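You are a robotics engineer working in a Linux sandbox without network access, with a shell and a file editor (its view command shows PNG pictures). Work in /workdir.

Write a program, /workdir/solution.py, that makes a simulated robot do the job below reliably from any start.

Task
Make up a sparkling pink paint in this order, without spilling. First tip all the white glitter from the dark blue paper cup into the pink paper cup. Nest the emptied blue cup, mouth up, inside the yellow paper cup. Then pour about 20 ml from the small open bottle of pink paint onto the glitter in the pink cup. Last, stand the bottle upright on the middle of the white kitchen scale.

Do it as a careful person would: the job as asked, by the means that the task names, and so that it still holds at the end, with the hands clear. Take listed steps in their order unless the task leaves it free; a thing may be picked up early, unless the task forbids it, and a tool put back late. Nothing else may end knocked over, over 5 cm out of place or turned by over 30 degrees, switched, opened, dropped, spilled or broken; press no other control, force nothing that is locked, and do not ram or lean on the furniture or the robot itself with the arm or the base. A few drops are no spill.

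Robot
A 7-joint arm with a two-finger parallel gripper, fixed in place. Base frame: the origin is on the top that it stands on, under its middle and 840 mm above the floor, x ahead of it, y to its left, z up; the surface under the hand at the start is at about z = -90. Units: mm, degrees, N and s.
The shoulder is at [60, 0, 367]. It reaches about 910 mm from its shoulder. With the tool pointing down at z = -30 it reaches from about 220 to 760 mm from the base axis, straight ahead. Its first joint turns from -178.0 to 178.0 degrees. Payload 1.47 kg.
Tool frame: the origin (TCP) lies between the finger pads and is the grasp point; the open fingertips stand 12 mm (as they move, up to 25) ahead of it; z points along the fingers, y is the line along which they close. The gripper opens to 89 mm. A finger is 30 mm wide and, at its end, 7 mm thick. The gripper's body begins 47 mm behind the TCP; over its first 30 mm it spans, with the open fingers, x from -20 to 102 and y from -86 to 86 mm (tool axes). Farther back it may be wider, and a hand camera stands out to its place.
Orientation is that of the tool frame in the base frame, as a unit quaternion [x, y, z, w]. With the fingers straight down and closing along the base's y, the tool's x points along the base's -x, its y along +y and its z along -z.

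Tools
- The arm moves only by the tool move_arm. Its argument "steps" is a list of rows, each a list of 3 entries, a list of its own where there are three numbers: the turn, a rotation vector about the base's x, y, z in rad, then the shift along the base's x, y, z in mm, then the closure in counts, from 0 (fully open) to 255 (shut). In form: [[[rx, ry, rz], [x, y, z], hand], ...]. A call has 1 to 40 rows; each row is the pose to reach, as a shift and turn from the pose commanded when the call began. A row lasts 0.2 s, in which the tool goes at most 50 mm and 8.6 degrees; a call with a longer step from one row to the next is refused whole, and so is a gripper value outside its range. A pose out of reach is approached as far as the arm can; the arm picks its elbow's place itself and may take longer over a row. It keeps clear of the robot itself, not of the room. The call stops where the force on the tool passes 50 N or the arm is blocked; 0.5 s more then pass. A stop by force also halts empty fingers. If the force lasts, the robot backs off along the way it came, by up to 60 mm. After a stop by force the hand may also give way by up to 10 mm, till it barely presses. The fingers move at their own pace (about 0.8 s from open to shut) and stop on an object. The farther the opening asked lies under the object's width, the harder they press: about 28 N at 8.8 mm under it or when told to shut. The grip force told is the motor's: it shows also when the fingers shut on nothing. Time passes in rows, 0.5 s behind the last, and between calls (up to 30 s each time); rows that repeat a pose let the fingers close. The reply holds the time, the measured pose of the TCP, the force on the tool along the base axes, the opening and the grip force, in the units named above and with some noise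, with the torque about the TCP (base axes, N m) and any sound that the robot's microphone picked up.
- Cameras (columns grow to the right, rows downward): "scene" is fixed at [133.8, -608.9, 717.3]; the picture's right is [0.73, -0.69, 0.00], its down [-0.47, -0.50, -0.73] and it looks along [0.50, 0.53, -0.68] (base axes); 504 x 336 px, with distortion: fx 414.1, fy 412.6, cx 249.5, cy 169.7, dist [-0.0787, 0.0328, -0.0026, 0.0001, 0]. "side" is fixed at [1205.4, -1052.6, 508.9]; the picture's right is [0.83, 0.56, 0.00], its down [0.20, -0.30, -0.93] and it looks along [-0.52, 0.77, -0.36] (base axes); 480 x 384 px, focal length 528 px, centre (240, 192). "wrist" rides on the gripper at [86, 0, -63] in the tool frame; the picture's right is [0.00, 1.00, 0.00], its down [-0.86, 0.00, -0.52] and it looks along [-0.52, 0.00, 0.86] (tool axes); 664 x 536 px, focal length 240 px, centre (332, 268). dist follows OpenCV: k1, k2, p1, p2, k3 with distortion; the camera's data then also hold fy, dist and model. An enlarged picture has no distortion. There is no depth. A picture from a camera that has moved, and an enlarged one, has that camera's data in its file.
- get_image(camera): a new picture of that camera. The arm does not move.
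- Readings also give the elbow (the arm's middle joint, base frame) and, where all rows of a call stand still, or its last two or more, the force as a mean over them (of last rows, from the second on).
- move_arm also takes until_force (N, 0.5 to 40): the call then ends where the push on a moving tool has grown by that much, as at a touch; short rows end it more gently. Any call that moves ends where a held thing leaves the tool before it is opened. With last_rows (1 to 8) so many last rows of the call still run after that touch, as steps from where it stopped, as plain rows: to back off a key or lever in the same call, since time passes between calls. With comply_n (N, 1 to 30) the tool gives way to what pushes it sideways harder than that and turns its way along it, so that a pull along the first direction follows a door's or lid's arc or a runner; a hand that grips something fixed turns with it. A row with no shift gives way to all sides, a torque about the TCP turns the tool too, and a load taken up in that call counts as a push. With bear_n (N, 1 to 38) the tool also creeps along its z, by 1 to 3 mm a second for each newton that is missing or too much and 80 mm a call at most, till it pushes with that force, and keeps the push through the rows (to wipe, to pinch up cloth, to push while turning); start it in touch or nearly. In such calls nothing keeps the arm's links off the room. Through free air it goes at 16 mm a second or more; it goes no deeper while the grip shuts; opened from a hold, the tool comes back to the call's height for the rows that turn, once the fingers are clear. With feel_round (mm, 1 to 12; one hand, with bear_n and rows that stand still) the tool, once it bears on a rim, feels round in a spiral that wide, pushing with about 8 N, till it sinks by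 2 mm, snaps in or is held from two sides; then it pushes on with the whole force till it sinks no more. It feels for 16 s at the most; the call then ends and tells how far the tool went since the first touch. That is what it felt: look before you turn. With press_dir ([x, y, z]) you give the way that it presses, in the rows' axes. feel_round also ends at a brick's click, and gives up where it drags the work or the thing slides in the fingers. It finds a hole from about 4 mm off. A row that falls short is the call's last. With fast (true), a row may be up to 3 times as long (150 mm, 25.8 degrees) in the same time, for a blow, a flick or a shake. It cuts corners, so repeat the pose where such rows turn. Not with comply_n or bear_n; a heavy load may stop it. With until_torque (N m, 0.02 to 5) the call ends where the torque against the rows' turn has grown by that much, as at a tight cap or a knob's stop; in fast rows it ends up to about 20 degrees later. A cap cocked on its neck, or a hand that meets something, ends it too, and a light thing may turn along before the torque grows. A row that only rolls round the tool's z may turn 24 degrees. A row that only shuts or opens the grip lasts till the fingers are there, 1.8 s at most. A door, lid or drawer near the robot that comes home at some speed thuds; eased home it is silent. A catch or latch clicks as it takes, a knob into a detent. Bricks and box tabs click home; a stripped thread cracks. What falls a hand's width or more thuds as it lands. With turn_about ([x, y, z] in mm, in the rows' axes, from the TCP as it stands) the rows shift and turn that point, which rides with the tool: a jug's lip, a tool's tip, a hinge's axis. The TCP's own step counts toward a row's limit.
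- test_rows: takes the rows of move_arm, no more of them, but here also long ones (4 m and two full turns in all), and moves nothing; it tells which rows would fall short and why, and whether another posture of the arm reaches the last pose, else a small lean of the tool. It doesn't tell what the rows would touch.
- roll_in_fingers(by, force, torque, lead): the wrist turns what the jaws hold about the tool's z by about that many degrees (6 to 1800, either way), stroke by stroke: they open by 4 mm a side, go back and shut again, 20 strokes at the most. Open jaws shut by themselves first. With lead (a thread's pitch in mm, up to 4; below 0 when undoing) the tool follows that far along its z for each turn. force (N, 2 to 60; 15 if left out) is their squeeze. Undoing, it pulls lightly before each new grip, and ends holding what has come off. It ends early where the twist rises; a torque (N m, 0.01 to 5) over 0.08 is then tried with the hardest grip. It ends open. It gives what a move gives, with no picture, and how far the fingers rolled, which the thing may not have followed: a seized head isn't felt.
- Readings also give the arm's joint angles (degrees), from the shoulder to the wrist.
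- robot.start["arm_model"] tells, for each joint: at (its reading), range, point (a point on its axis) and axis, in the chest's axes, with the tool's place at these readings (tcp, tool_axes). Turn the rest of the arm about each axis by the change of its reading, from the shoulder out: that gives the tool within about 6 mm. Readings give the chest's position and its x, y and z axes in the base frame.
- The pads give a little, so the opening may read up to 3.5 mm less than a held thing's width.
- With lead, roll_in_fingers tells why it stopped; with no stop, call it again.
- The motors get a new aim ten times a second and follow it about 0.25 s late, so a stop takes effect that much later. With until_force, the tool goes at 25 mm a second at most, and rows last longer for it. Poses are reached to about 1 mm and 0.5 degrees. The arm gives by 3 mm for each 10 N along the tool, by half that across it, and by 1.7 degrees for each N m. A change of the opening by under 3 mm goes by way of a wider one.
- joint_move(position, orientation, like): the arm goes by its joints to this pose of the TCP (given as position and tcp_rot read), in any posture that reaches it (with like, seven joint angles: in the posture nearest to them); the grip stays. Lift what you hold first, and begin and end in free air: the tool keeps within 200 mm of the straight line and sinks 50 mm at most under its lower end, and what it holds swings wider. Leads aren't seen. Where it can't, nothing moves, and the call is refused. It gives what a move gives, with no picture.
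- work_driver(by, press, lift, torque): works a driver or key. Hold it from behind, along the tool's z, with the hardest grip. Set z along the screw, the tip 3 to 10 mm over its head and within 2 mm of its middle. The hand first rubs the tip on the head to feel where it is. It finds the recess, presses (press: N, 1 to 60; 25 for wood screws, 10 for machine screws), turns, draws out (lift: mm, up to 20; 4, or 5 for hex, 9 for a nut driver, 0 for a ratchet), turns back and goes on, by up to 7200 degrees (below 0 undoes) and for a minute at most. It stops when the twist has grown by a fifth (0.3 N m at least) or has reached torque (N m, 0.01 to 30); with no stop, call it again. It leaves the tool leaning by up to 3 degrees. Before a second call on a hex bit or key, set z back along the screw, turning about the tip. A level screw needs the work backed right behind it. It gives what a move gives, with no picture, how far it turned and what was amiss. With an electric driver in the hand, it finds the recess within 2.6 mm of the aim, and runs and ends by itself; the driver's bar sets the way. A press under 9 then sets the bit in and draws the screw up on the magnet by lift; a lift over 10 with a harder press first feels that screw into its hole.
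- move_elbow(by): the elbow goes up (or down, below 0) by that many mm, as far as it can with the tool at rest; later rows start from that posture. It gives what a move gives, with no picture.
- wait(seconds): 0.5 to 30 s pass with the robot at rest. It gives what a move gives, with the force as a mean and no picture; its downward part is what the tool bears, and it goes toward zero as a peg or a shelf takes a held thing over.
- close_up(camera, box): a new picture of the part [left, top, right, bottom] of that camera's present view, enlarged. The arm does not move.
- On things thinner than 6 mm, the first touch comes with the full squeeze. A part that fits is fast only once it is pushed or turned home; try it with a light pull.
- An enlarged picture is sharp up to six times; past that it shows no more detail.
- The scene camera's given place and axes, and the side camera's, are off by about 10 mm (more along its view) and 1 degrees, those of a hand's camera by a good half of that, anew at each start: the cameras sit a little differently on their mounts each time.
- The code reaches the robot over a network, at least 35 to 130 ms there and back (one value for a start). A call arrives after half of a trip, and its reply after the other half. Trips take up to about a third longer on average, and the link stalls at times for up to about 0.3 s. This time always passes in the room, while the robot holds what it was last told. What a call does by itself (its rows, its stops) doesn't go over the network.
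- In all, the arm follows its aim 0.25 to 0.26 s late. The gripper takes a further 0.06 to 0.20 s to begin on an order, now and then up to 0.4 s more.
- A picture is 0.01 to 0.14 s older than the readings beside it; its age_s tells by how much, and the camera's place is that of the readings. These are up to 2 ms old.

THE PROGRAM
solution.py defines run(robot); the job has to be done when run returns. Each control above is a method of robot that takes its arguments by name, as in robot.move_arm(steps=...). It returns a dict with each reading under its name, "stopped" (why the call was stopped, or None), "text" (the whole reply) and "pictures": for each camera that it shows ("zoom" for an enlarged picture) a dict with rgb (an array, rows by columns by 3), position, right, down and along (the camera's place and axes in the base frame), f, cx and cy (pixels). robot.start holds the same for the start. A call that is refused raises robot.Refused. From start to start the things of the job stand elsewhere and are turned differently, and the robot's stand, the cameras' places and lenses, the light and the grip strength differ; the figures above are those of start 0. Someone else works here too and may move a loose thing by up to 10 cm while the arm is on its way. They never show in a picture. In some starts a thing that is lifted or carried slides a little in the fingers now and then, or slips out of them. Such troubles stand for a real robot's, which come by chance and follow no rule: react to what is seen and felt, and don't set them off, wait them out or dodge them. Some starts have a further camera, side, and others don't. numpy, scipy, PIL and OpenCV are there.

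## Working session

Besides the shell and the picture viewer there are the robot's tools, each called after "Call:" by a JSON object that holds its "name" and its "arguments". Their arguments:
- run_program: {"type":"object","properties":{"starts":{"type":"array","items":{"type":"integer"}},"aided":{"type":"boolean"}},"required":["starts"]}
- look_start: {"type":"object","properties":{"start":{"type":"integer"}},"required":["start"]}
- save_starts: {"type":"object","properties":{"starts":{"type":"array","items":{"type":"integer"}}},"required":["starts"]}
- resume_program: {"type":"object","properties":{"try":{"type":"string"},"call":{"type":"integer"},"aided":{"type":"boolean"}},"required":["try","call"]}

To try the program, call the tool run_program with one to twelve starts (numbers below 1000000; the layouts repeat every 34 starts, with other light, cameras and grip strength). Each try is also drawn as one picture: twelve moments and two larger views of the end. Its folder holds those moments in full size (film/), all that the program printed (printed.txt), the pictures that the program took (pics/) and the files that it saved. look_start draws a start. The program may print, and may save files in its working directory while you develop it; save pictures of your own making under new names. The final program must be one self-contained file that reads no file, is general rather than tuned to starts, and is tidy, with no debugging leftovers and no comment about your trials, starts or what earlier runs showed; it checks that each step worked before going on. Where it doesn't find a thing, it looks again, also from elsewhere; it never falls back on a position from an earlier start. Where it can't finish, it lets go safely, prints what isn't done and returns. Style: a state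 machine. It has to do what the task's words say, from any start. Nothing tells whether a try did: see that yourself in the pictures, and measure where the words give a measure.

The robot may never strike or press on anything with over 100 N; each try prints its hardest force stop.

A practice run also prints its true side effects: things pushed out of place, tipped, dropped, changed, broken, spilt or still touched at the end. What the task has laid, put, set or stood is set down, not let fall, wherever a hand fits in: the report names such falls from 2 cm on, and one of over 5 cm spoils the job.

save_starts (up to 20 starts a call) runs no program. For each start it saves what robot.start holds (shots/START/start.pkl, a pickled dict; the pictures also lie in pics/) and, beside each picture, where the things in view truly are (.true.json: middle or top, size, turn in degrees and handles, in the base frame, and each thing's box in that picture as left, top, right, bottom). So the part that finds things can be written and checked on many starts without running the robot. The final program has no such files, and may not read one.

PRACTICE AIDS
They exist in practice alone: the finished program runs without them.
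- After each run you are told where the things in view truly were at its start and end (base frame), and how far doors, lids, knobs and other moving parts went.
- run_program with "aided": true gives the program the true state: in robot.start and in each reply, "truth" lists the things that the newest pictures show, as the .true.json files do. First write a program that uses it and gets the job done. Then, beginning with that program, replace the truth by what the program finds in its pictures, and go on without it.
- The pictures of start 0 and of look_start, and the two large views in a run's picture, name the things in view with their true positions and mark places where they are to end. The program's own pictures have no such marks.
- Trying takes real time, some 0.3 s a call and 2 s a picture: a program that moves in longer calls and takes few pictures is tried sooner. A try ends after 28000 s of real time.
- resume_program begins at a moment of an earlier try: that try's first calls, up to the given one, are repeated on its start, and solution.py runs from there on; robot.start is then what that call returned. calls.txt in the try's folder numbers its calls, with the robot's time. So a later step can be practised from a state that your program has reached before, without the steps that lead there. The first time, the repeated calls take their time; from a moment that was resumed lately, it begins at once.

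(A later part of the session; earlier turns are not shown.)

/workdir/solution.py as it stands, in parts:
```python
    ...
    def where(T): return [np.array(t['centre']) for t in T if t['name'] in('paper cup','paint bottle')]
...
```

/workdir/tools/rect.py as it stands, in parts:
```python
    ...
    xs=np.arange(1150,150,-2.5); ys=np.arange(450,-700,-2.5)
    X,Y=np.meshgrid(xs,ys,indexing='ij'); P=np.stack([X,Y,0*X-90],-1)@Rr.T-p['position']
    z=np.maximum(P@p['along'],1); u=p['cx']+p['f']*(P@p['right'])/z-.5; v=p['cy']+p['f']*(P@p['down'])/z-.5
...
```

View /workdir/view/s.png

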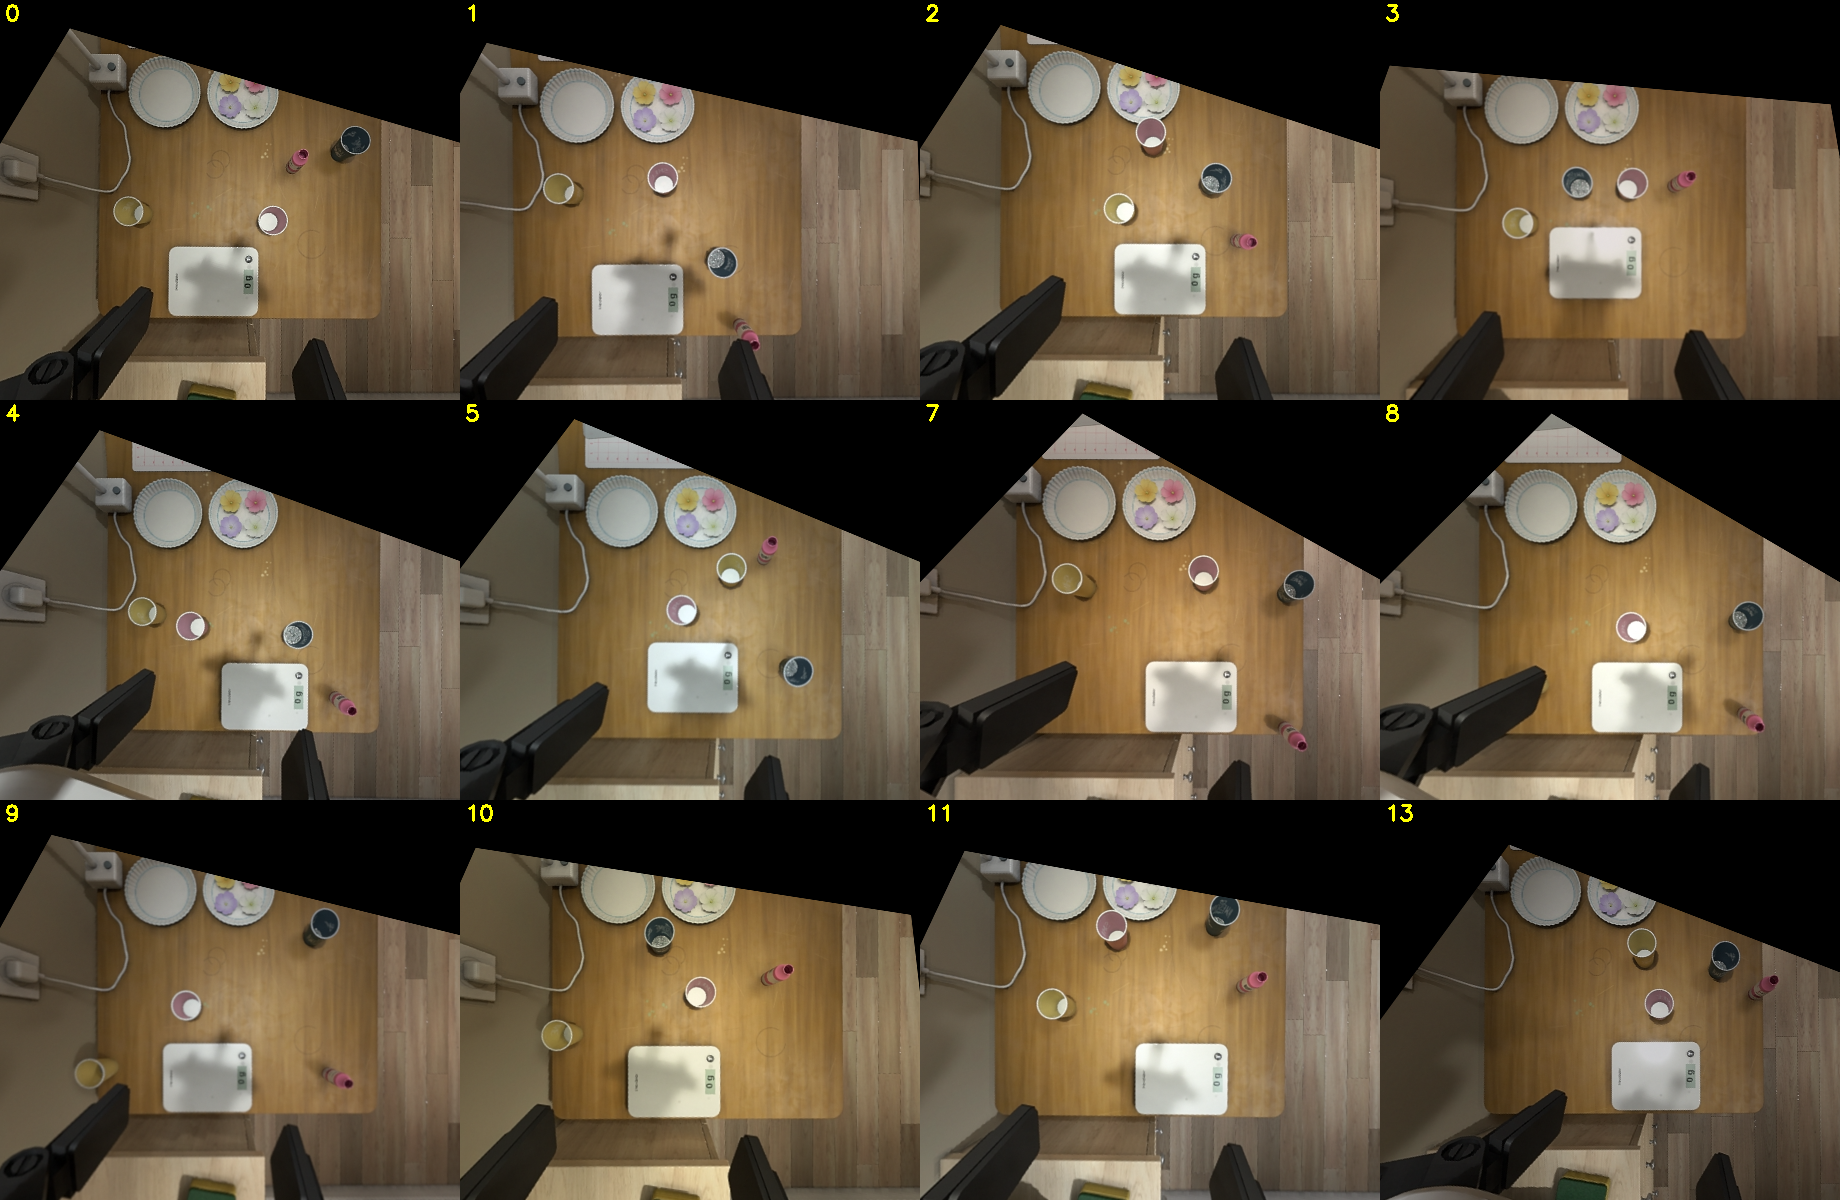

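```bash
mkdir -p /workdir/src; cd /workdir; cat > src/00_head.py <<'E'
"""Sparkling pink paint: tip the glitter, nest the cups, pour the paint, stand the bottle on the scale.

The hand camera finds the things and is calibrated on the cups' rims. Each motion is chosen by
simulating the arm along many candidate paths. A state machine runs the steps and checks each one.
Units are mm, degrees, N and s; angles of joints and rotation vectors are in radians.
"""
import itertools
from dataclasses import dataclass

import cv2
import numpy as np
from scipy import ndimage
from scipy.optimize import least_squares
from scipy.spatial.transform import Rotation

UP = np.array([0.0, 0.0, 1.0])
TABLE_Z = -90.0            # first guess; the camera refines it
SHOULDER = np.array([60.0, 0.0, 367.0])
WORK_RANGE = 950.0         # things farther from the shoulder's axis are not part of the job

CUP_HEIGHT = 71.0
CUP_RADIUS = 30.5
RIM_HEIGHT = 70.0          # centre line of the white rolled rim
RIM_RADIUS = 29.4
FLOOR_HEIGHT = 5.0         # a cup's inner floor
FLOOR_RADIUS = 21.5
WALL_SLOPE = 0.11          # growth of the inner radius with height
NESTED_RISE = 23.5         # how far a nested cup stands above the outer one

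BOTTLE_HEIGHT = 88.0
BOTTLE_RADIUS = 17.0
NECK_RADIUS = 10.5
BOTTLE_PROFILE = ([0.0, 65.0, 75.0, 88.0], [17.0, 17.0, 10.5, 10.5])   # heights, radii
BOTTLE_LABEL = ((5.0, 17.0), (28.0, 53.0))                             # heights of its white bands

SCALE_SIZE = (170.0, 220.0)
SCALE_HEIGHT = 18.0
PAN_OFFSET = 16.0          # the weighing surface's middle lies this far from the display's end

CUPS = ("blue", "pink", "yellow")
THINGS = CUPS + ("bottle", "scale")


# ----------------------------------------------------------------------------- geometry

def unit(v):
    v = np.asarray(v, float)
    return v / np.linalg.norm(v, axis=-1, keepdims=True)


def rotation(vector):
    return Rotation.from_rotvec(vector).as_matrix()


def rotation_vector(matrix):
    return Rotation.from_matrix(matrix).as_rotvec()


def level(azimuth):
    """The horizontal unit vector(s) of an azimuth."""
    a = np.radians(azimuth)
    return np.stack([np.cos(a), np.sin(a), np.zeros_like(a)], -1)


def azimuth_of(v):
    return np.degrees(np.arctan2(v[..., 1], v[..., 0]))


def bearing(xy):
    """The azimuth of a place as seen from the shoulder."""
    return float(azimuth_of(np.asarray(xy)[:2] - SHOULDER[:2]))


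def at_height(xy, z):
    xy = np.asarray(xy, float)[..., :2]
    return np.concatenate([xy, np.full(xy.shape[:-1] + (1,), float(z))], -1)


def angle_between(a, b):
    return float(np.degrees(np.arccos(np.clip(unit(a) @ unit(b), -1, 1))))


def tool_axes(heading, pitch):
    """The tool's axes with the fingers pointing `pitch` under the horizontal, the camera on top."""
    ahead, p = level(heading), np.radians(pitch)
    z = ahead * np.cos(p) - UP * np.sin(p)
    x = ahead * np.sin(p) + UP * np.cos(p)
    return np.column_stack([x, np.cross(z, x), z])


E
cat > src/10_vision.py <<'E'
# ----------------------------------------------------------------------------- pictures

class View:
    """A picture with its camera. `mount` corrects the told place and turn, in the camera's axes."""

    def __init__(self, picture, mount=np.zeros(6)):
        self.rgb = np.asarray(picture["rgb"], np.float32)
        self.told_place = np.array(picture["position"], float)
        u, _, vt = np.linalg.svd(np.column_stack([picture[k] for k in ("right", "down", "along")]))
        self.told_axes = u @ vt
        self.focal = np.array([picture["f"], picture.get("fy", picture["f"])], float)
        self.centre = np.array([picture["cx"], picture["cy"]], float) - 0.5
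        self.dist = picture.get("dist")
        self.set_mount(mount)
        red, green, blue = np.moveaxis(self.rgb, -1, 0)
        total = red + green + blue + 20.0
        self.whiteness = np.log(self.rgb.min(-1) + 25.0)
        self.warmth = (red - blue) / total
        self.pinkness = (red + blue - 2 * green) / total

    def set_mount(self, mount):
        self.place = self.told_place + self.told_axes @ mount[:3]
        self.axes = self.told_axes @ rotation(mount[3:6])

    def project(self, points):
        """Pixels of points; far outside the picture for those that the camera cannot see."""
        local = (np.asarray(points, float) - self.place) @ self.axes
        xy = local[..., :2] / np.maximum(local[..., 2:], 1e-3)
        if self.dist is not None:
            k1, k2, p1, p2, k3 = self.dist[:5]
            x, y = np.moveaxis(np.clip(xy, -1.3, 1.3), -1, 0)
            r2 = x * x + y * y
            gain = 1 + r2 * (k1 + r2 * (k2 + r2 * k3))
            xy = np.stack([x * gain + 2 * p1 * x * y + p2 * (r2 + 2 * x * x),
                           y * gain + 2 * p2 * x * y + p1 * (r2 + 2 * y * y)], -1)
        return np.clip(xy * self.focal + self.centre, -1e4, 1e4)

    def cast(self, pixels, z):
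        """Where the rays through undistorted pixels meet the height z."""
        xy = (pixels - self.centre) / self.focal
        rays = np.concatenate([xy, np.ones_like(xy[..., :1])], -1) @ self.axes.T
        return self.place + rays * ((z - self.place[2]) / rays[..., 2:])

    def sample(self, channel, points):
        """A channel's values at points; NaN outside the picture."""
        pixels = self.project(points)
        return ndimage.map_coordinates(channel, [pixels[..., 1], pixels[..., 0]], order=1, cval=np.nan)

    def colour(self, points):
        return np.stack([self.sample(self.rgb[..., k], points) for k in range(3)], -1)

    def pixel_size(self, point):
        """The mm that a pixel covers at a point."""
        return max(float((point - self.place) @ self.axes[:, 2]), 1.0) / self.focal[0]


def grid(centre, half, step, z):
    """A square of points at height z, indexed [x, y]."""
    offsets = np.arange(-round(half / step), round(half / step) + 1) * step
    return at_height(np.stack(np.meshgrid(offsets, offsets, indexing="ij"), -1) + np.asarray(centre)[:2], z)


def in_work_range(points):
    return np.linalg.norm(points[..., :2] - SHOULDER[:2], axis=-1) < WORK_RANGE


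def peaks(score, threshold, spacing, limit=12):
    """Indices of the highest local maxima."""
    found = np.argwhere((score == ndimage.maximum_filter(score, spacing)) & (score > threshold))
    return sorted(map(tuple, found), key=lambda index: -score[index])[:limit]


def best_along(response, offsets):
    """For each row of responses: the offset of its maximum, interpolated, and its strength."""
    response = np.nan_to_num(response, nan=-9.0)
    k = response[:, 1:-1].argmax(1) + 1
    before, top, after = (response[np.arange(len(k)), k + d] for d in (-1, 0, 1))
    shift = np.clip((after - before) / np.maximum(2 * (2 * top - before - after), 1e-9), -1, 1)
    strength = np.where((top >= before) & (top >= after) & (np.minimum(before, after) > -9), top, 0.0)
    return offsets[k] + shift * (offsets[1] - offsets[0]), strength


def trace_line(view, points, normals, reach, width):
    """Offsets along the normals to a thin white line near each point, and its contrast there."""
    step = width / 8
    offsets = np.arange(-round(reach / step) - 8, round(reach / step) + 9) * step
    values = view.sample(view.whiteness, points[:, None] + offsets[:, None] * normals[:, None])
    values = ndimage.gaussian_filter1d(values, 2.0, axis=1, truncate=2.0)
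    before, middle, after = values[:, :-16], values[:, 8:-8], values[:, 16:]
    offset, _ = best_along(middle - (before + after) / 2, offsets[8:-8])
    k = np.abs(offsets[8:-8] - offset[:, None]).argmin(1)
    return offset, np.nan_to_num((middle - np.maximum(before, after))[np.arange(len(k)), k])


def trace_edge(view, channel, points, normals, reach, width):
    """Offsets along the normals to where a channel falls most steeply, and by how much it falls."""
    step = width / 4
    offsets = np.arange(-round(reach / step) - 4, round(reach / step) + 5) * step
    values = view.sample(channel, points[:, None] + offsets[:, None] * normals[:, None])
    values = ndimage.gaussian_filter1d(values, 2.0, axis=1, truncate=2.0)
    offset, strength = best_along(values[:, 2:-6] - values[:, 6:-2], offsets[4:-4])
    return offset, 2 * strength


# ----------------------------------------------------------------------------- finding the cups

@dataclass
class Rim:
    """A cup's rim in one view."""
    view: View
    centre: np.ndarray
    radius: float
    pixels: np.ndarray
    share: float


def fit_rim(view, guess, z):
    """The white rim near a guess, at height z, or None."""
    outward = level(np.arange(0.0, 360.0, 5.0))
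    fit = np.array([guess[0], guess[1], RIM_RADIUS])
    size = view.pixel_size(at_height(guess, z))
    for reach in (5.0, 2.5):
        points = at_height(fit, z) + fit[2] * outward
        offset, contrast = trace_line(view, points, outward, reach, max(2.4, 2.0 * size))
        points = (points + offset[:, None] * outward)[contrast > 0.05]
        if len(points) < 25:
            return None

        def misfit(v):
            return np.linalg.norm(points[:, :2] - v[:2], axis=1) - v[2]

        fit = least_squares(misfit, fit, loss="cauchy", f_scale=0.3).x
    points = points[np.abs(misfit(fit)) < max(0.6, 0.4 * size)]
    if len(points) < 30 or abs(fit[2] - RIM_RADIUS) > 3.0:
        return None
    return Rim(view, fit[:2], fit[2], view.project(points), len(points) / len(outward))


def cup_colour(rim, z):
    """The name of a cup, by the inner wall that faces the camera."""
    away = azimuth_of(at_height(rim.centre, z) - rim.view.place)
    outward = level(away + np.arange(-70.0, 71.0, 10.0))
    wall = np.concatenate([at_height(rim.centre, z - depth) + (RIM_RADIUS - 1.5 - WALL_SLOPE * depth) * outward
                           for depth in (12.0, 18.0, 24.0, 30.0)])
    colours = rim.view.colour(wall)
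    colours = colours[np.isfinite(colours).all(1)]
    if len(colours) < 10:
        return None
    red, green, blue = np.median(colours, 0) + 1.0
    if red < 0.92 * green and blue > 0.75 * green:
        return "blue"
    if red > 1.2 * green and blue > 0.82 * green:
        return "pink"
    if 0.98 * green < red < 1.42 * green and blue < 0.66 * green:
        return "yellow"
    return None


def find_cups(view, centre, half, z):
    """The cups whose rims lie at height z in a square round `centre`: {name: Rim}."""
    step, pad = 1.5, 26
    points = grid(centre, half + pad * step, step, z)
    image = ndimage.gaussian_filter(view.sample(view.whiteness, points), 0.6, truncate=2.0).astype(np.float32)
    count = len(image) - 2 * pad
    score = np.zeros((count, count), np.float32)
    for direction in level(np.arange(0.0, 360.0, 10.0))[:, :2]:
        corners = [np.round(direction * (RIM_RADIUS + d) / step).astype(int) + pad for d in (-4.5, 0.0, 4.5)]
        inside, line, outside = (image[i:i + count, j:j + count] for i, j in corners)
        score += np.clip(np.nan_to_num(line - np.maximum(inside, outside)), -0.05, 0.15) / (36 * 0.15)
    points = points[pad:-pad, pad:-pad]
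    cups = {}
    for index in peaks(score * in_work_range(points), 0.25, 21):
        rim = fit_rim(view, points[index], z)
        name = rim and cup_colour(rim, z)
        if name and (name not in cups or rim.share > cups[name].share):
            cups[name] = rim
    return cups


def calibrate(rims, table_z):
    """The hand camera's mount and the table's height that make the rims agree between views.

    `rims` is a list of (name, Rim). A cup whose views disagree has been moved meanwhile: each of
    its views then gets a place of its own.
    """
    prior = np.array([7.0, 7.0, 10.0, 0.015, 0.015, 0.015, 4.0])
    keys = [name for name, _ in rims]
    while True:
        names = sorted(set(keys))

        def misfits(v):
            for key, (_, rim) in zip(keys, rims):
                rim.view.set_mount(v)
                place = v[7:].reshape(-1, 2)[names.index(key)]
                points = rim.view.cast(rim.pixels, table_z + v[6] + RIM_HEIGHT)
                yield np.linalg.norm(points[:, :2] - place, axis=1) - RIM_RADIUS

        start = np.concatenate([np.zeros(7)] + [rims[keys.index(name)][1].centre for name in names])
        fit = least_squares(lambda v: np.concatenate([*misfits(v), v[:7] / prior]), start,
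                            loss="soft_l1", f_scale=0.7, x_scale=np.r_[prior, [5.0] * (2 * len(names))]).x
        errors = [np.sqrt(np.mean(m ** 2)) for m in misfits(fit)]
        shared = [k for k, key in enumerate(keys) if keys.count(key) > 1 and errors[k] > 1.0]
        if not shared:
            return fit[:6], table_z + fit[6], len(keys) - len(names)
        moved = keys[max(shared, key=lambda k: errors[k])]
        keys = [f"{key}{k}" if key == moved else key for k, key in enumerate(keys)]


# ----------------------------------------------------------------------------- finding the rest

def draw_bottle(view, foot, points):
    """The standing bottle's pink parts as the camera sees them, drawn on a level grid."""
    image = np.zeros(points.shape[:2], np.float32)
    step = points[1, 0, 0] - points[0, 0, 0]
    for height in np.arange(0.0, BOTTLE_HEIGHT + 1, 2.0):
        gain = (view.place[2] - points[0, 0, 2]) / (view.place[2] - foot[2] - height)
        centre = view.place[:2] + (foot[:2] - view.place[:2]) * gain
        radius = np.interp(height, *BOTTLE_PROFILE) * gain
        cover = np.clip((radius - np.linalg.norm(points[..., :2] - centre, axis=-1)) / step + 0.5, 0, 1)
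        pink = 0.15 if any(low < height <= high for low, high in BOTTLE_LABEL) else 1.0
        image += cover * (pink - image)
    return image


def fit_bottle(view, guess, foot_z):
    """The place of a standing bottle near a guess, and how well it matches."""
    place, match = np.array(guess[:2], float), 0.0
    for step, slack in ((1.5, 10), (0.7, 5)):
        points = grid(place, 42.0 + slack * step, step, foot_z + 70.0)
        image = np.clip(np.nan_to_num(view.sample(view.pinkness, points)), 0.02, 0.32).astype(np.float32)
        model = draw_bottle(view, at_height(place, foot_z), points[slack:-slack, slack:-slack])
        score = cv2.matchTemplate(image, model, cv2.TM_CCOEFF_NORMED)
        i, j = np.unravel_index(score.argmax(), score.shape)
        place += best_along(np.stack([score[:, j], score[i]]), np.arange(-slack, slack + 1) * step)[0]
        match = float(score.max())
    return place, match


def find_bottle(view, centre, half, foot_z):
    """The place of the upright bottle in a square round `centre`, or None."""
    points = grid(centre, half, 2.0, foot_z + 70.0)
    pink = ndimage.gaussian_filter(np.nan_to_num(view.sample(view.pinkness, points)), 4.0)
    fits = [fit_bottle(view, points[index], foot_z) for index in peaks(pink * in_work_range(points), 0.2, 15, 4)]
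    place, match = max(fits, key=lambda fit: fit[1], default=(None, 0.0))
    return place if match > 0.8 else None


def scale_outline(pose, z):
    """Points on the straight parts of the scale's edge, and their outward normals."""
    points, normals = [], []
    for side in range(4):
        normal, along = level(pose[2] + 90.0 * side), level(pose[2] + 90.0 * (side + 1))
        depth, width = SCALE_SIZE[side % 2] / 2, SCALE_SIZE[1 - side % 2] / 2 - 20
        points.append(at_height(pose, z) + depth * normal + np.linspace(-width, width, 16)[:, None] * along)
        normals.append(np.tile(normal, (16, 1)))
    return np.concatenate(points), np.concatenate(normals)


def fit_scale(view, pose, z):
    """The scale's (x, y, turn) near a guess, its display toward its own -y; or None."""
    pose = np.array(pose, float)
    for reach in (14.0, 5.0):
        points, normals = scale_outline(pose, z)
        width = max(2.5, 2.0 * view.pixel_size(at_height(pose, z)))
        offset, fall = trace_edge(view, view.whiteness, points, normals, reach, width)
        seen, found = fall > 0.2, points + offset[:, None] * normals

        def misfit(v):
            model, outward = scale_outline(v, z)
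            return np.sum((found - model) * outward, 1)

        if seen.sum() < 28:
            return None
        pose = least_squares(lambda v: misfit(v)[seen], pose, loss="cauchy", f_scale=2.0).x
    sides = (seen & (np.abs(misfit(pose)) < 4.0)).reshape(4, 16).sum(1)
    if np.sort(sides)[1] < 5 or sides.sum() < 32:
        return None
    patch = np.stack(np.meshgrid(np.arange(-22.0, 23.0, 3.0), np.arange(77.0, 96.0, 2.0)), -1).reshape(-1, 2)
    green = []
    for end in (-1, 1):
        points = at_height(pose, z) + patch @ np.array([level(pose[2]), end * level(pose[2] + 90.0)])
        green.append(np.median(np.nan_to_num(-view.sample(view.pinkness, points))))
    if abs(green[0] - green[1]) < 0.02:
        return None
    return pose + [0.0, 0.0, 180.0 * (green[1] > green[0])]


def find_scale(view, centre, half, z):
    """The scale's (x, y, turn) in a square round `centre`, or None."""
    step = 5.0
    points = grid(centre, half + 140.0, step, z)
    white = (view.sample(view.warmth, points) < 0.1) & (view.sample(view.whiteness, points) > np.log(85.0))
    image = np.where(np.isnan(view.sample(view.warmth, points)), 0.35, white).astype(np.float32)
    offsets = grid([0.0, 0.0], 160.0, step, 0.0)
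    turns, scores = np.arange(0.0, 180.0, 7.5), []
    for turn in turns:
        beyond = np.maximum(np.abs(offsets @ level(turn)) - SCALE_SIZE[0] / 2,
                            np.abs(offsets @ level(turn + 90.0)) - SCALE_SIZE[1] / 2)
        inside, around = beyond < 0, (beyond >= 0) & (beyond < 20)
        scores.append(cv2.filter2D(image, -1, (inside / inside.sum() - around / around.sum()).astype(np.float32)))
    score = np.max(scores, 0) * in_work_range(points)
    for index in peaks(score, 0.45, 15, 4):
        pose = fit_scale(view, [*points[index][:2], turns[np.argmax(scores, 0)[index]]], z)
        if pose is not None:
            return pose
    return None


@dataclass
class Table:
    """The table's axes and edges: the robot stands before `near`, and a wall runs along `left`."""
    heading: float
    near: float
    left: float
    right: float


def find_table(view, centre, z):
    """The wooden table's edges, or None."""
    points = grid(centre, 750.0, 4.0, z)
    warmth = view.sample(view.warmth, points)
    wood = np.nanmedian(np.sort(np.nan_to_num(warmth[125:250, 125:250]), axis=None)[-4000:])
    mask = ndimage.gaussian_filter(np.clip((warmth / wood - 0.55) / 0.3, 0, 1), 1.0, truncate=2.0)
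    slope = np.nan_to_num(np.stack(np.gradient(mask), -1))
    strong = np.linalg.norm(slope, axis=-1) > 0.04
    places, outward = points[strong][:, :2], -slope[strong]
    bins = np.arange(100.0, 800.0, 4.0)

    def edge(heading, sign):
        """The strongest straight edge that lies toward `heading` and faces away (1) or back (-1)."""
        normal = level(heading)[:2]
        facing = sign * outward @ normal
        votes = np.histogram(places @ normal, bins, weights=facing * (np.abs(unit(outward) @ normal) > 0.9))[0]
        votes = ndimage.gaussian_filter1d(votes, 1.0)
        return votes.max(), bins[votes.argmax()] + 2.0

    edges = {heading: (edge(heading, -1), edge(heading + 90.0, 1), edge(heading - 90.0, 1))
             for heading in bearing(centre) + np.arange(-60.0, 75.0, 1.0)}
    heading = max(edges, key=lambda h: sum(votes for votes, _ in edges[h]))
    near, left, right = edges[heading]
    if min(near[0], left[0], right[0]) < 4.0:
        return None
    return Table(heading, near[1], left[1], -right[1])


E
cat > tools/build.sh <<'E'
cd /workdir; cat src/[0-9]*.py > lib/sol.py
E
cat > tools/t_vis.py <<'E'
import sys,time; sys.path.insert(0,'/workdir/lib')
import pickle, numpy as np, sol as S
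np.set_printoptions(precision=1,suppress=True,linewidth=200)
for s in [0,1,2,3,4,5,7,8,9,10,11,13]:
    data,sp=pickle.load(open(f'runs/008_start{s}/data.pkl','rb'))
    T=data[1][3]; tr=dict(zip(S.CUPS,[np.array(t['centre'][:2]) for t in T if t['name']=='paper cup'])); tr['bottle']=[np.array(t['centre'][:2]) for t in T if t['name']=='paint bottle'][0]
    pan=[t for t in T if 'top' in t][0]; tr['scale']=np.array(pan['top'][:2])-18*S.level(pan['yaw']+90)[:2]
    c=np.mean(list(tr.values()),0); rims=[]; t0=time.time(); out=[]
    for tag,p,last,_ in data[:4]:
        v=S.View(p); f=S.find_cups(v,c,480,-20.); rims+=list(f.items()); out.append(''.join(k[0] for k in f)+''.join('!' for k in f if np.linalg.norm(f[k].centre-tr[k])>30))
    mount,tz,n=S.calibrate(rims,-90.)
    print(s,out,'mount',mount[:3],np.degrees(mount[3:]),'tz %.1f'%tz,n,'%.1fs'%(time.time()-t0))
    line='     '
    for tag,p,last,_ in data[4:]:
        v=S.View(p,mount)
        if tag in S.CUPS: r=S.find_cups(v,tr[tag],60,tz+70).get(tag); line+=f' {tag} {r.centre-tr[tag]} r={r.radius:.2f} sh={r.share:.2f}' if r else f' {tag} NONE'
        elif tag=='bottle': pl,m=S.fit_bottle(v,tr[tag]+5,tz); line+=f' bottle {pl-tr[tag]} {m:.2f}'
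        else: r=S.find_scale(v,tr[tag],50,tz+18); line+=f' scale {r-[*tr[tag],pan["yaw"]] if r is not None else None}'
    print(line); line='     '
    for tag,p,last,_ in data[1:4]:
        v=S.View(p,mount); b=S.find_bottle(v,c,480,tz); r=S.find_scale(v,c,400,tz+18); t=S.find_table(v,c,tz)
        line+=f" | b {None if b is None else b-tr['bottle']} s {None if r is None else r-[*tr['scale'],pan['yaw']]} t {t and np.array([t.heading-pan['yaw'],t.near,t.left,t.right]).round().astype(int)}"
    print(line)
E
sh tools/build.sh; python3 tools/t_vis.py
```

```text
0 ['ypb', 'ybp', 'yp', 'yp'] mount [-14.1  -9.9  22.3] [ 0.6  1.3 -3.4] tz -106.9 3 1.4s
      blue [11.  -1.8] r=29.34 sh=0.43 pink [11.4 -0.3] r=29.17 sh=0.88 yellow [7.7 9.3] r=29.20 sh=0.88 bottle [12.7 -1.4] 0.90 scale None
      | b [ 5.5 15. ] s None t [   3  358  170 -530] | b [ 7.4 13.9] s [ 3.4 -3.8  2.8] t [   3  362  158 -534] | b [ 4.8 15.6] s None t [   4  354  154 -534]
1 ['pyb', 'ypb', 'ypb', 'ypb'] mount [  0.1 -15.9  15. ] [-0.1  0.3  0.2] tz -87.7 0 1.3s
      blue [  5.4 -11.2] r=28.71 sh=0.46 pink [ 7.7 -8.5] r=28.90 sh=0.92 yellow [11.4 -1.7] r=28.88 sh=0.89 bottle [  1.3 -12.6] 0.89 scale None
      | b [ 18.  -10.5] s None t [   1  326  286 -402] | b [18.3 -9.2] s None t [   0  330  294 -390] | b [ 16.2 -12.1] s None t [   1  330  278 -402]
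2 ['ybp', 'ypb', 'yp', 'ypb'] mount [ 0.3 -6.7 13.9] [ 0.6 -0.6 -0. ] tz -85.4 0 1.2s
      blue [ 6.5 -7.1] r=28.78 sh=0.47 pink [ 9.2 -4.7] r=28.65 sh=0.83 yellow [ 9.7 -1.4] r=28.59 sh=0.85 bottle [ 7.2 -9.3] 0.87 scale None
      | b [8.9 0.9] s None t [   0  374  242 -450] | b [9.5 0.6] s None t [   0  378  238 -450] | b [4.4 1.2] s None t [   0  374  234 -446]
3 ['ypb', 'ybp', 'yp', 'yp'] mount [ 4.2 -3.2 23.6] [ 0.3 -0.4 -0.8] tz -90.2 1 0.9s
      blue [ 2.1 -3.3] r=27.89 sh=0.51 pink [ 1.5 -4.1] r=28.11 sh=0.86 yellow [ 4.  -1.5] r=28.17 sh=0.88 bottle [ 1.5 -3.8] 0.87 scale None
      | b [-8.5  0.5] s None t [   0  318  242 -450] | b [-4.9  0.2] s None t [   0  322  234 -450] | b None s None t [   1  318  230 -450]
4 ['byp', 'ybp', 'ybp', 'byp'] mount [-3.4 -2.9  3.8] [ 0.1  0.  -2.2] tz -102.0 3 0.9s
      blue [ 7.5 -0.2] r=28.93 sh=0.43 pink [7.3 4.1] r=29.03 sh=0.85 yellow [4.3 7.6] r=29.08 sh=0.86 bottle [ 8.4 -4.2] 0.88 scale None
      | b [14.2  4.1] s None t [   3  310  170 -522] | b None s None t [   2  318  174 -510] | b [15.5  4.6] s None t [   2  318  178 -510]
5 ['by', 'ypb', 'ypb', 'ypb'] mount [-11.6  -4.    4.8] [1.  0.4 2.4] tz -82.9 2 1.5s
      blue [6.8 7. ] r=28.29 sh=0.49 pink [2.  8.9] r=28.53 sh=0.86 yellow [-0.4  9. ] r=28.49 sh=0.86 bottle [5.2 7.7] 0.86 scale None
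      | b [-6.2 -3.1] s None t [  -3  334  218 -470] | b [-7.  -2.1] s None t [  -3  334  218 -466] | b None s None t [  -3  334  214 -470]
7 ['py', 'ypb', 'ypb', 'yp'] mount [ 2.  -9.  15.6] [-0.1  0.1 -0.5] tz -87.8 1 0.9s
      blue [ 8.3 -1.8] r=28.22 sh=0.58 pink [ 9.1 -0.9] r=28.85 sh=0.86 yellow [7.6 5.9] r=28.87 sh=0.88 bottle [ 7.2 -7. ] 0.89 scale None
      | b [15.5  3.9] s None t [   1  318  182 -506] | b None s None t [   1  322  178 -506] | b [14.5  3.7] s None t [   1  322  174 -506]
8 ['ypb', 'pb', 'ypb', 'ypb'] mount [ 4.  -4.4 27.6] [ 0.  -0.7 -1.1] tz -102.2 2 1.0s
      blue [ 5.8 -2.2] r=28.32 sh=0.53 pink [ 5.7 -0.6] r=28.46 sh=0.86 yellow [4.8 3.5] r=28.48 sh=0.92 bottle [ 5.8 -4.9] 0.87 scale None
      | b [11.3  9.2] s None t [   1  310  186 -506] | b None s [ 4.9 -1.   0.8] t [   1  314  178 -510] | b [12.5 11. ] s None t [   1  318  178 -502]
9 ['ypb', 'ybp', 'ybp', 'py'] mount [ 1.3 -6.5 15.9] [ 0.1 -0.1  1. ] tz -99.0 2 0.9s
      blue [ 6.3 -2. ] r=28.20 sh=0.49 pink [5.9 0.5] r=28.45 sh=0.86 yellow [3.9 4.1] r=28.43 sh=1.00 bottle [ 7.1 -4.2] 0.87 scale None
      | b [ 3.9 14.1] s None t [   0  366  202 -486] | b None s None t [  -1  558  206 -478] | b [ 3.9 15.8] s None t [   0  370  194 -482]
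10 ['ybp', 'ypb', 'pyb', 'py'] mount [ -3.8 -16.6  39.9] [ 0.3  0.9 -2.3] tz -110.3 3 1.1s
      blue [14.3  4. ] r=28.75 sh=0.43 pink [15.1  1.6] r=29.00 sh=0.90 yellow [ 8.5 12.8] r=29.21 sh=1.00 bottle [16.7 -1.9] 0.88 scale None
      | b [13.3 16.4] s None t [   3  366  178 -522] | b [15.1 15.6] s None t [   2  370  178 -514] | b None s None t [   3  370  170 -518]
11 ['bp', 'ybp', 'byp', 'yp'] mount [ 8.7 -7.6  7.5] [-0.5 -0.3  1.1] tz -75.3 2 1.1s
      blue [ 1.8 -5.2] r=28.32 sh=0.44 pink [ 3.3 -4.3] r=28.49 sh=0.89 yellow [ 4.4 -2. ] r=28.47 sh=0.97 bottle [ 2.3 -4.8] 0.88 scale None
      | b [-3.9 -7. ] s None t [  -2  366  250 -438] | b [-3.1 -5.8] s None t [  -2  370  250 -434] | b None s None t [  -2  366  250 -434]
13 ['ypb', 'ybp', 'byp', 'yp'] mount [ 0.1 -2.   3.4] [ 0.  -0.5 -0.2] tz -89.0 0 1.2s
      blue [4.6 9.7] r=28.89 sh=0.53 pink [ 2.3 10.1] r=29.00 sh=0.83 yellow [-1.2 10.6] r=29.02 sh=0.83 bottle [ 6.1 10.1] 0.90 scale None
      | b [-7.7  1.8] s None t [   1  366  186 -506] | b [-7.5  3.6] s None t [   1  554  182 -506] | b None s None t [   2  542  166 -514]
```

```bash
cd /workdir; cat > tools/t_cal.py <<'E'
import sys,time; sys.path.insert(0,'/workdir/lib')
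import pickle, numpy as np, sol as S
from scipy.optimize import least_squares
np.set_printoptions(precision=2,suppress=True,linewidth=200)
for s in [0,1,2,3,4,5]:
    data,sp=pickle.load(open(f'runs/008_start{s}/data.pkl','rb'))
    T=data[1][3]; tr=dict(zip(S.CUPS,[np.array(t['centre'][:2]) for t in T if t['name']=='paper cup']))
    c=np.mean(list(tr.values()),0); rims=[]
    for tag,p,last,_ in data:
        v=S.View(p); f=S.find_cups(v,c,480,-20.); rims+=[(k,r,tag) for k,r in f.items() if np.linalg.norm(r.centre-tr[k])<40]
    def res(v,each=False):
        out=[]
        for k,r,tag in rims:
            r.view.set_mount(v); xy=(r.pixels-r.view.centre-v[8:10])/r.view.focal/(1+v[6]); xy=xy*(1+v[7]*(xy**2).sum(1,keepdims=True))
            P=r.view.cast(xy*r.view.focal+r.view.centre,-20+v[11]); out.append(np.linalg.norm(P[:,:2]-tr[k],axis=1)-29.4-v[10])
        return out if each else np.concatenate(out)
    for free in ([0,1,2,3,4,5,10,11],[0,1,2,3,4,5,6,10,11],[0,1,2,3,4,5,6,7,10,11],range(12)):
        free=list(free)
        def ex(u): v=np.zeros(12); v[free]=u; return v
        v=ex(least_squares(lambda u:res(ex(u)),np.zeros(len(free)),x_scale='jac').x)
        print(s,len(rims),'rms %.2f'%np.sqrt(np.mean(res(v)**2)),v[:3],np.degrees(v[3:6]),'f %.4f k %.4f'%(v[6],v[7]),v[8:])
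E
python3 tools/t_cal.py
```

```text
0 18 rms 0.60 [ -8.63  -1.35 -10.56] [ 0.46  0.45 -0.4 ] f 0.0000 k 0.0000 [0.   0.   1.68 0.81]
0 18 rms 0.60 [ -8.63  -1.35 -10.55] [ 0.46  0.45 -0.4 ] f -0.0000 k 0.0000 [0.   0.   1.68 0.81]
0 18 rms 0.60 [ -8.63  -1.37 -10.43] [ 0.46  0.45 -0.4 ] f -0.0002 k 0.0004 [0.   0.   1.68 0.83]
0 18 rms 0.45 [ -7.86  -1.58 -10.68] [ 0.57  0.67 -0.39] f -0.0006 k -0.0004 [ 1.74 -0.73  1.63  1.17]
1 18 rms 0.56 [ 1.9  -2.06  0.36] [-0.04  0.3   0.27] f 0.0000 k 0.0000 [ 0.    0.    1.73 -0.38]
1 18 rms 0.51 [ 1.66 -1.73  1.75] [0.03 0.35 0.27] f -0.0050 k 0.0000 [ 0.    0.    1.74 -0.43]
1 18 rms 0.50 [ 1.58 -1.87  2.28] [0.01 0.36 0.26] f -0.0057 k 0.0023 [ 0.    0.    1.75 -0.26]
1 18 rms 0.50 [ 1.57 -1.57  3.12] [-0.02  0.41  0.26] f -0.0065 k 0.0030 [ 0.25  0.39  1.75 -0.82]
2 23 rms 0.78 [-4.61  5.13 -1.72] [ 0.53 -0.28 -0.2 ] f 0.0000 k 0.0000 [0.   0.   1.73 1.91]
2 23 rms 0.78 [-4.41  5.23 -1.95] [ 0.55 -0.32 -0.2 ] f 0.0024 k 0.0000 [0.   0.   1.72 1.64]
2 23 rms 0.78 [-4.35  5.3  -2.1 ] [ 0.56 -0.33 -0.2 ] f 0.0029 k -0.0007 [0.   0.   1.72 1.55]
2 23 rms 0.77 [-4.47  5.45 -1.87] [ 0.53 -0.41 -0.22] f 0.0020 k -0.0017 [-0.54  0.27  1.71  1.37]
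3 21 rms 0.35 [-1.43 -1.71  3.71] [ 0.26 -0.17 -0.05] f 0.0000 k 0.0000 [ 0.    0.    1.69 -0.  ]
3 21 rms 0.35 [-1.42 -1.72  3.74] [ 0.25 -0.18 -0.05] f -0.0002 k 0.0000 [0.   0.   1.69 0.01]
3 21 rms 0.35 [-1.42 -1.72  3.75] [ 0.26 -0.18 -0.05] f -0.0002 k 0.0000 [0.   0.   1.69 0.01]
3 21 rms 0.34 [-1.28 -1.83  3.59] [ 0.26 -0.13 -0.04] f -0.0002 k 0.0003 [ 0.37 -0.15  1.69  0.2 ]
4 20 rms 0.48 [  2.41   3.47 -22.54] [-0.2  -0.63 -0.54] f 0.0000 k 0.0000 [ 0.    0.    1.67 -1.4 ]
4 20 rms 0.47 [  2.63   3.62 -23.38] [-0.18 -0.66 -0.55] f 0.0037 k 0.0000 [ 0.    0.    1.65 -1.48]
4 20 rms 0.46 [  2.87   3.8  -24.09] [-0.15 -0.7  -0.54] f 0.0052 k -0.0020 [ 0.    0.    1.65 -1.51]
4 20 rms 0.42 [  3.7    4.36 -23.84] [-0.31 -0.23 -0.52] f 0.0054 k 0.0044 [ 2.85  1.17  1.67 -2.04]
5 22 rms 0.52 [ 0.35 -2.77 -8.69] [ 0.56 -0.09 -0.42] f 0.0000 k 0.0000 [0.   0.   1.66 2.85]
5 22 rms 0.51 [ 0.28 -2.81 -9.23] [ 0.55 -0.08 -0.42] f 0.0028 k 0.0000 [0.   0.   1.64 2.67]
5 22 rms 0.50 [  0.32  -2.84 -10.08] [ 0.53 -0.08 -0.42] f 0.0040 k -0.0020 [0.   0.   1.66 2.73]
5 22 rms 0.47 [ 0.11 -2.53 -9.78] [ 0.44 -0.16 -0.43] f 0.0041 k -0.0020 [-0.57  0.66  1.64  2.26]
```

```bash
cd /workdir; sed -i 's/^RIM_RADIUS = 29.4/RIM_RADIUS = 31.1/; s/^CUP_RADIUS = 30.5/CUP_RADIUS = 32.3/; s/^RIM_HEIGHT = 70.0 /RIM_HEIGHT = 70.5 /; s/RIM_RADIUS - 1.5 - WALL/RIM_RADIUS - 1.6 - WALL/' src/00_head.py src/10_vision.py; sed -i 's/prior = np.array(\[7.0, 7.0, 10.0/prior = np.array([7.0, 7.0, 14.0/' src/10_vision.py; sed -i 's/tz+70)/tz+S.RIM_HEIGHT)/' tools/t_vis.py; sh tools/build.sh; python3 tools/t_vis.py | head -12
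cat > tools/t_dbg.py <<'E'
import sys; sys.path.insert(0,'/workdir/lib')
import pickle, numpy as np, sol as S, cv2
from PIL import Image
tiles=[]
for s in [0,2]:
    data,sp=pickle.load(open(f'runs/008_start{s}/data.pkl','rb'))
    T=data[1][3]; tr=dict(zip(S.CUPS,[np.array(t['centre'][:2]) for t in T if t['name']=='paper cup']))
    for tag,p,last,_ in data[4:7]:
        v=S.View(p); r=S.find_cups(v,tr[tag],60,-20.)[tag]; c=v.project(S.at_height(r.centre,-20)).astype(int)-50
        im=cv2.resize(p['rgb'][c[1]:c[1]+100,c[0]:c[0]+100],None,fx=4,fy=4,interpolation=cv2.INTER_NEAREST)
        for q in r.pixels: cv2.circle(im,tuple(((q-c+.5)*4).astype(int).tolist()),1,(255,0,0),-1)
        tiles.append(im)
    tiles.append(cv2.resize(data[8][1]['rgb'],(496,400)))
Image.fromarray(np.vstack([np.hstack(tiles[:4]),np.hstack(tiles[4:])])).save('view/s.png')
E
python3 tools/t_dbg.py
```

```text
0 ['ybp', 'yp', 'yp', 'yp'] mount [ -9.3  -1.9 -11.7] [ 0.3  0.5 -0.3] tz -88.5 6 0.9s
      blue NONE pink [-0.2  0.6] r=31.01 sh=0.88 yellow [0.2 0.7] r=31.10 sh=0.86 bottle [0.5 0. ] 0.95 scale [ 0.2  1.1 -0.1]
      | b [-0.3 -0.1] s [-0.5  0.9 -0.1] t [   0  354  214 -510] | b [0.3 0.3] s [-0.6  0.9 -0.1] t [   0  354  210 -510] | b [-0.2 -0.2] s [-0.2  0.9 -0.1] t [   1  350  198 -518]
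1 ['pyb', 'byp', 'yp', 'ybp'] mount [ 0.7 -4.2  3.3] [-0.1  0.4  0.3] tz -94.6 8 1.0s
      blue [ 2.1 -2.8] r=31.14 sh=0.44 pink [ 2.  -1.4] r=31.37 sh=0.93 yellow [2.7 0.1] r=31.35 sh=0.90 bottle [ 0.8 -3.4] 0.95 scale [  1.7   0.4 360. ]
      | b [-1.3 -1.5] s [  1.4  -0.6 360. ] t [   1  306  302 -418] | b [-0.8  0. ] s [  1.4  -0.7 359.9] t [   0  310  314 -406] | b [-3.  -1.8] s [  1.   -1.2 360.1] t [   1  306  302 -414]
2 ['byp', 'bpy', 'py', 'bpy'] mount [-7.8 -1.4  6.5] [ 0.4  0.3 -1.3] tz -99.4 8 0.9s
      blue [ 7.8 -2.1] r=31.72 sh=0.43 pink [9.3 0.6] r=31.73 sh=0.85 yellow [7.6 3.5] r=31.66 sh=0.86 bottle [ 8.6 -3.9] 0.95 scale [4.6 0.  1.2]
      | b [ 8.5 -3.6] s [ 4.2 -3.8  1.3] t [   2  354  238 -482] | b [ 8.1 -2.3] s [ 4.  -2.8  0.9] t [   1  358  246 -470] | b [ 9.  -4.2] s [ 3.8 -4.   1.4] t [   2  354  238 -478]
3 ['pyb', 'byp', 'ybp', 'yp'] mount [-2.1 -2.5  3.6] [ 0.2 -0.1 -0.1] tz -91.3 8 1.0s
      blue [-0.4  1.3] r=31.01 sh=0.42 pink [0.3 0.8] r=31.25 sh=0.86 yellow [-0.3  1. ] r=31.32 sh=0.89 bottle [0.3 0.7] 0.95 scale [-0.6  0.4  0. ]
      | b [ 1.1 -0.3] s [-0.4 -0.   0.1] t [  -1  310  270 -454] | b [1.1 0.5] s None t [   0  306  258 -466] | b [ 1.1 -0.3] s [-0.4  0.3  0. ] t [   0  306  258 -462]
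```

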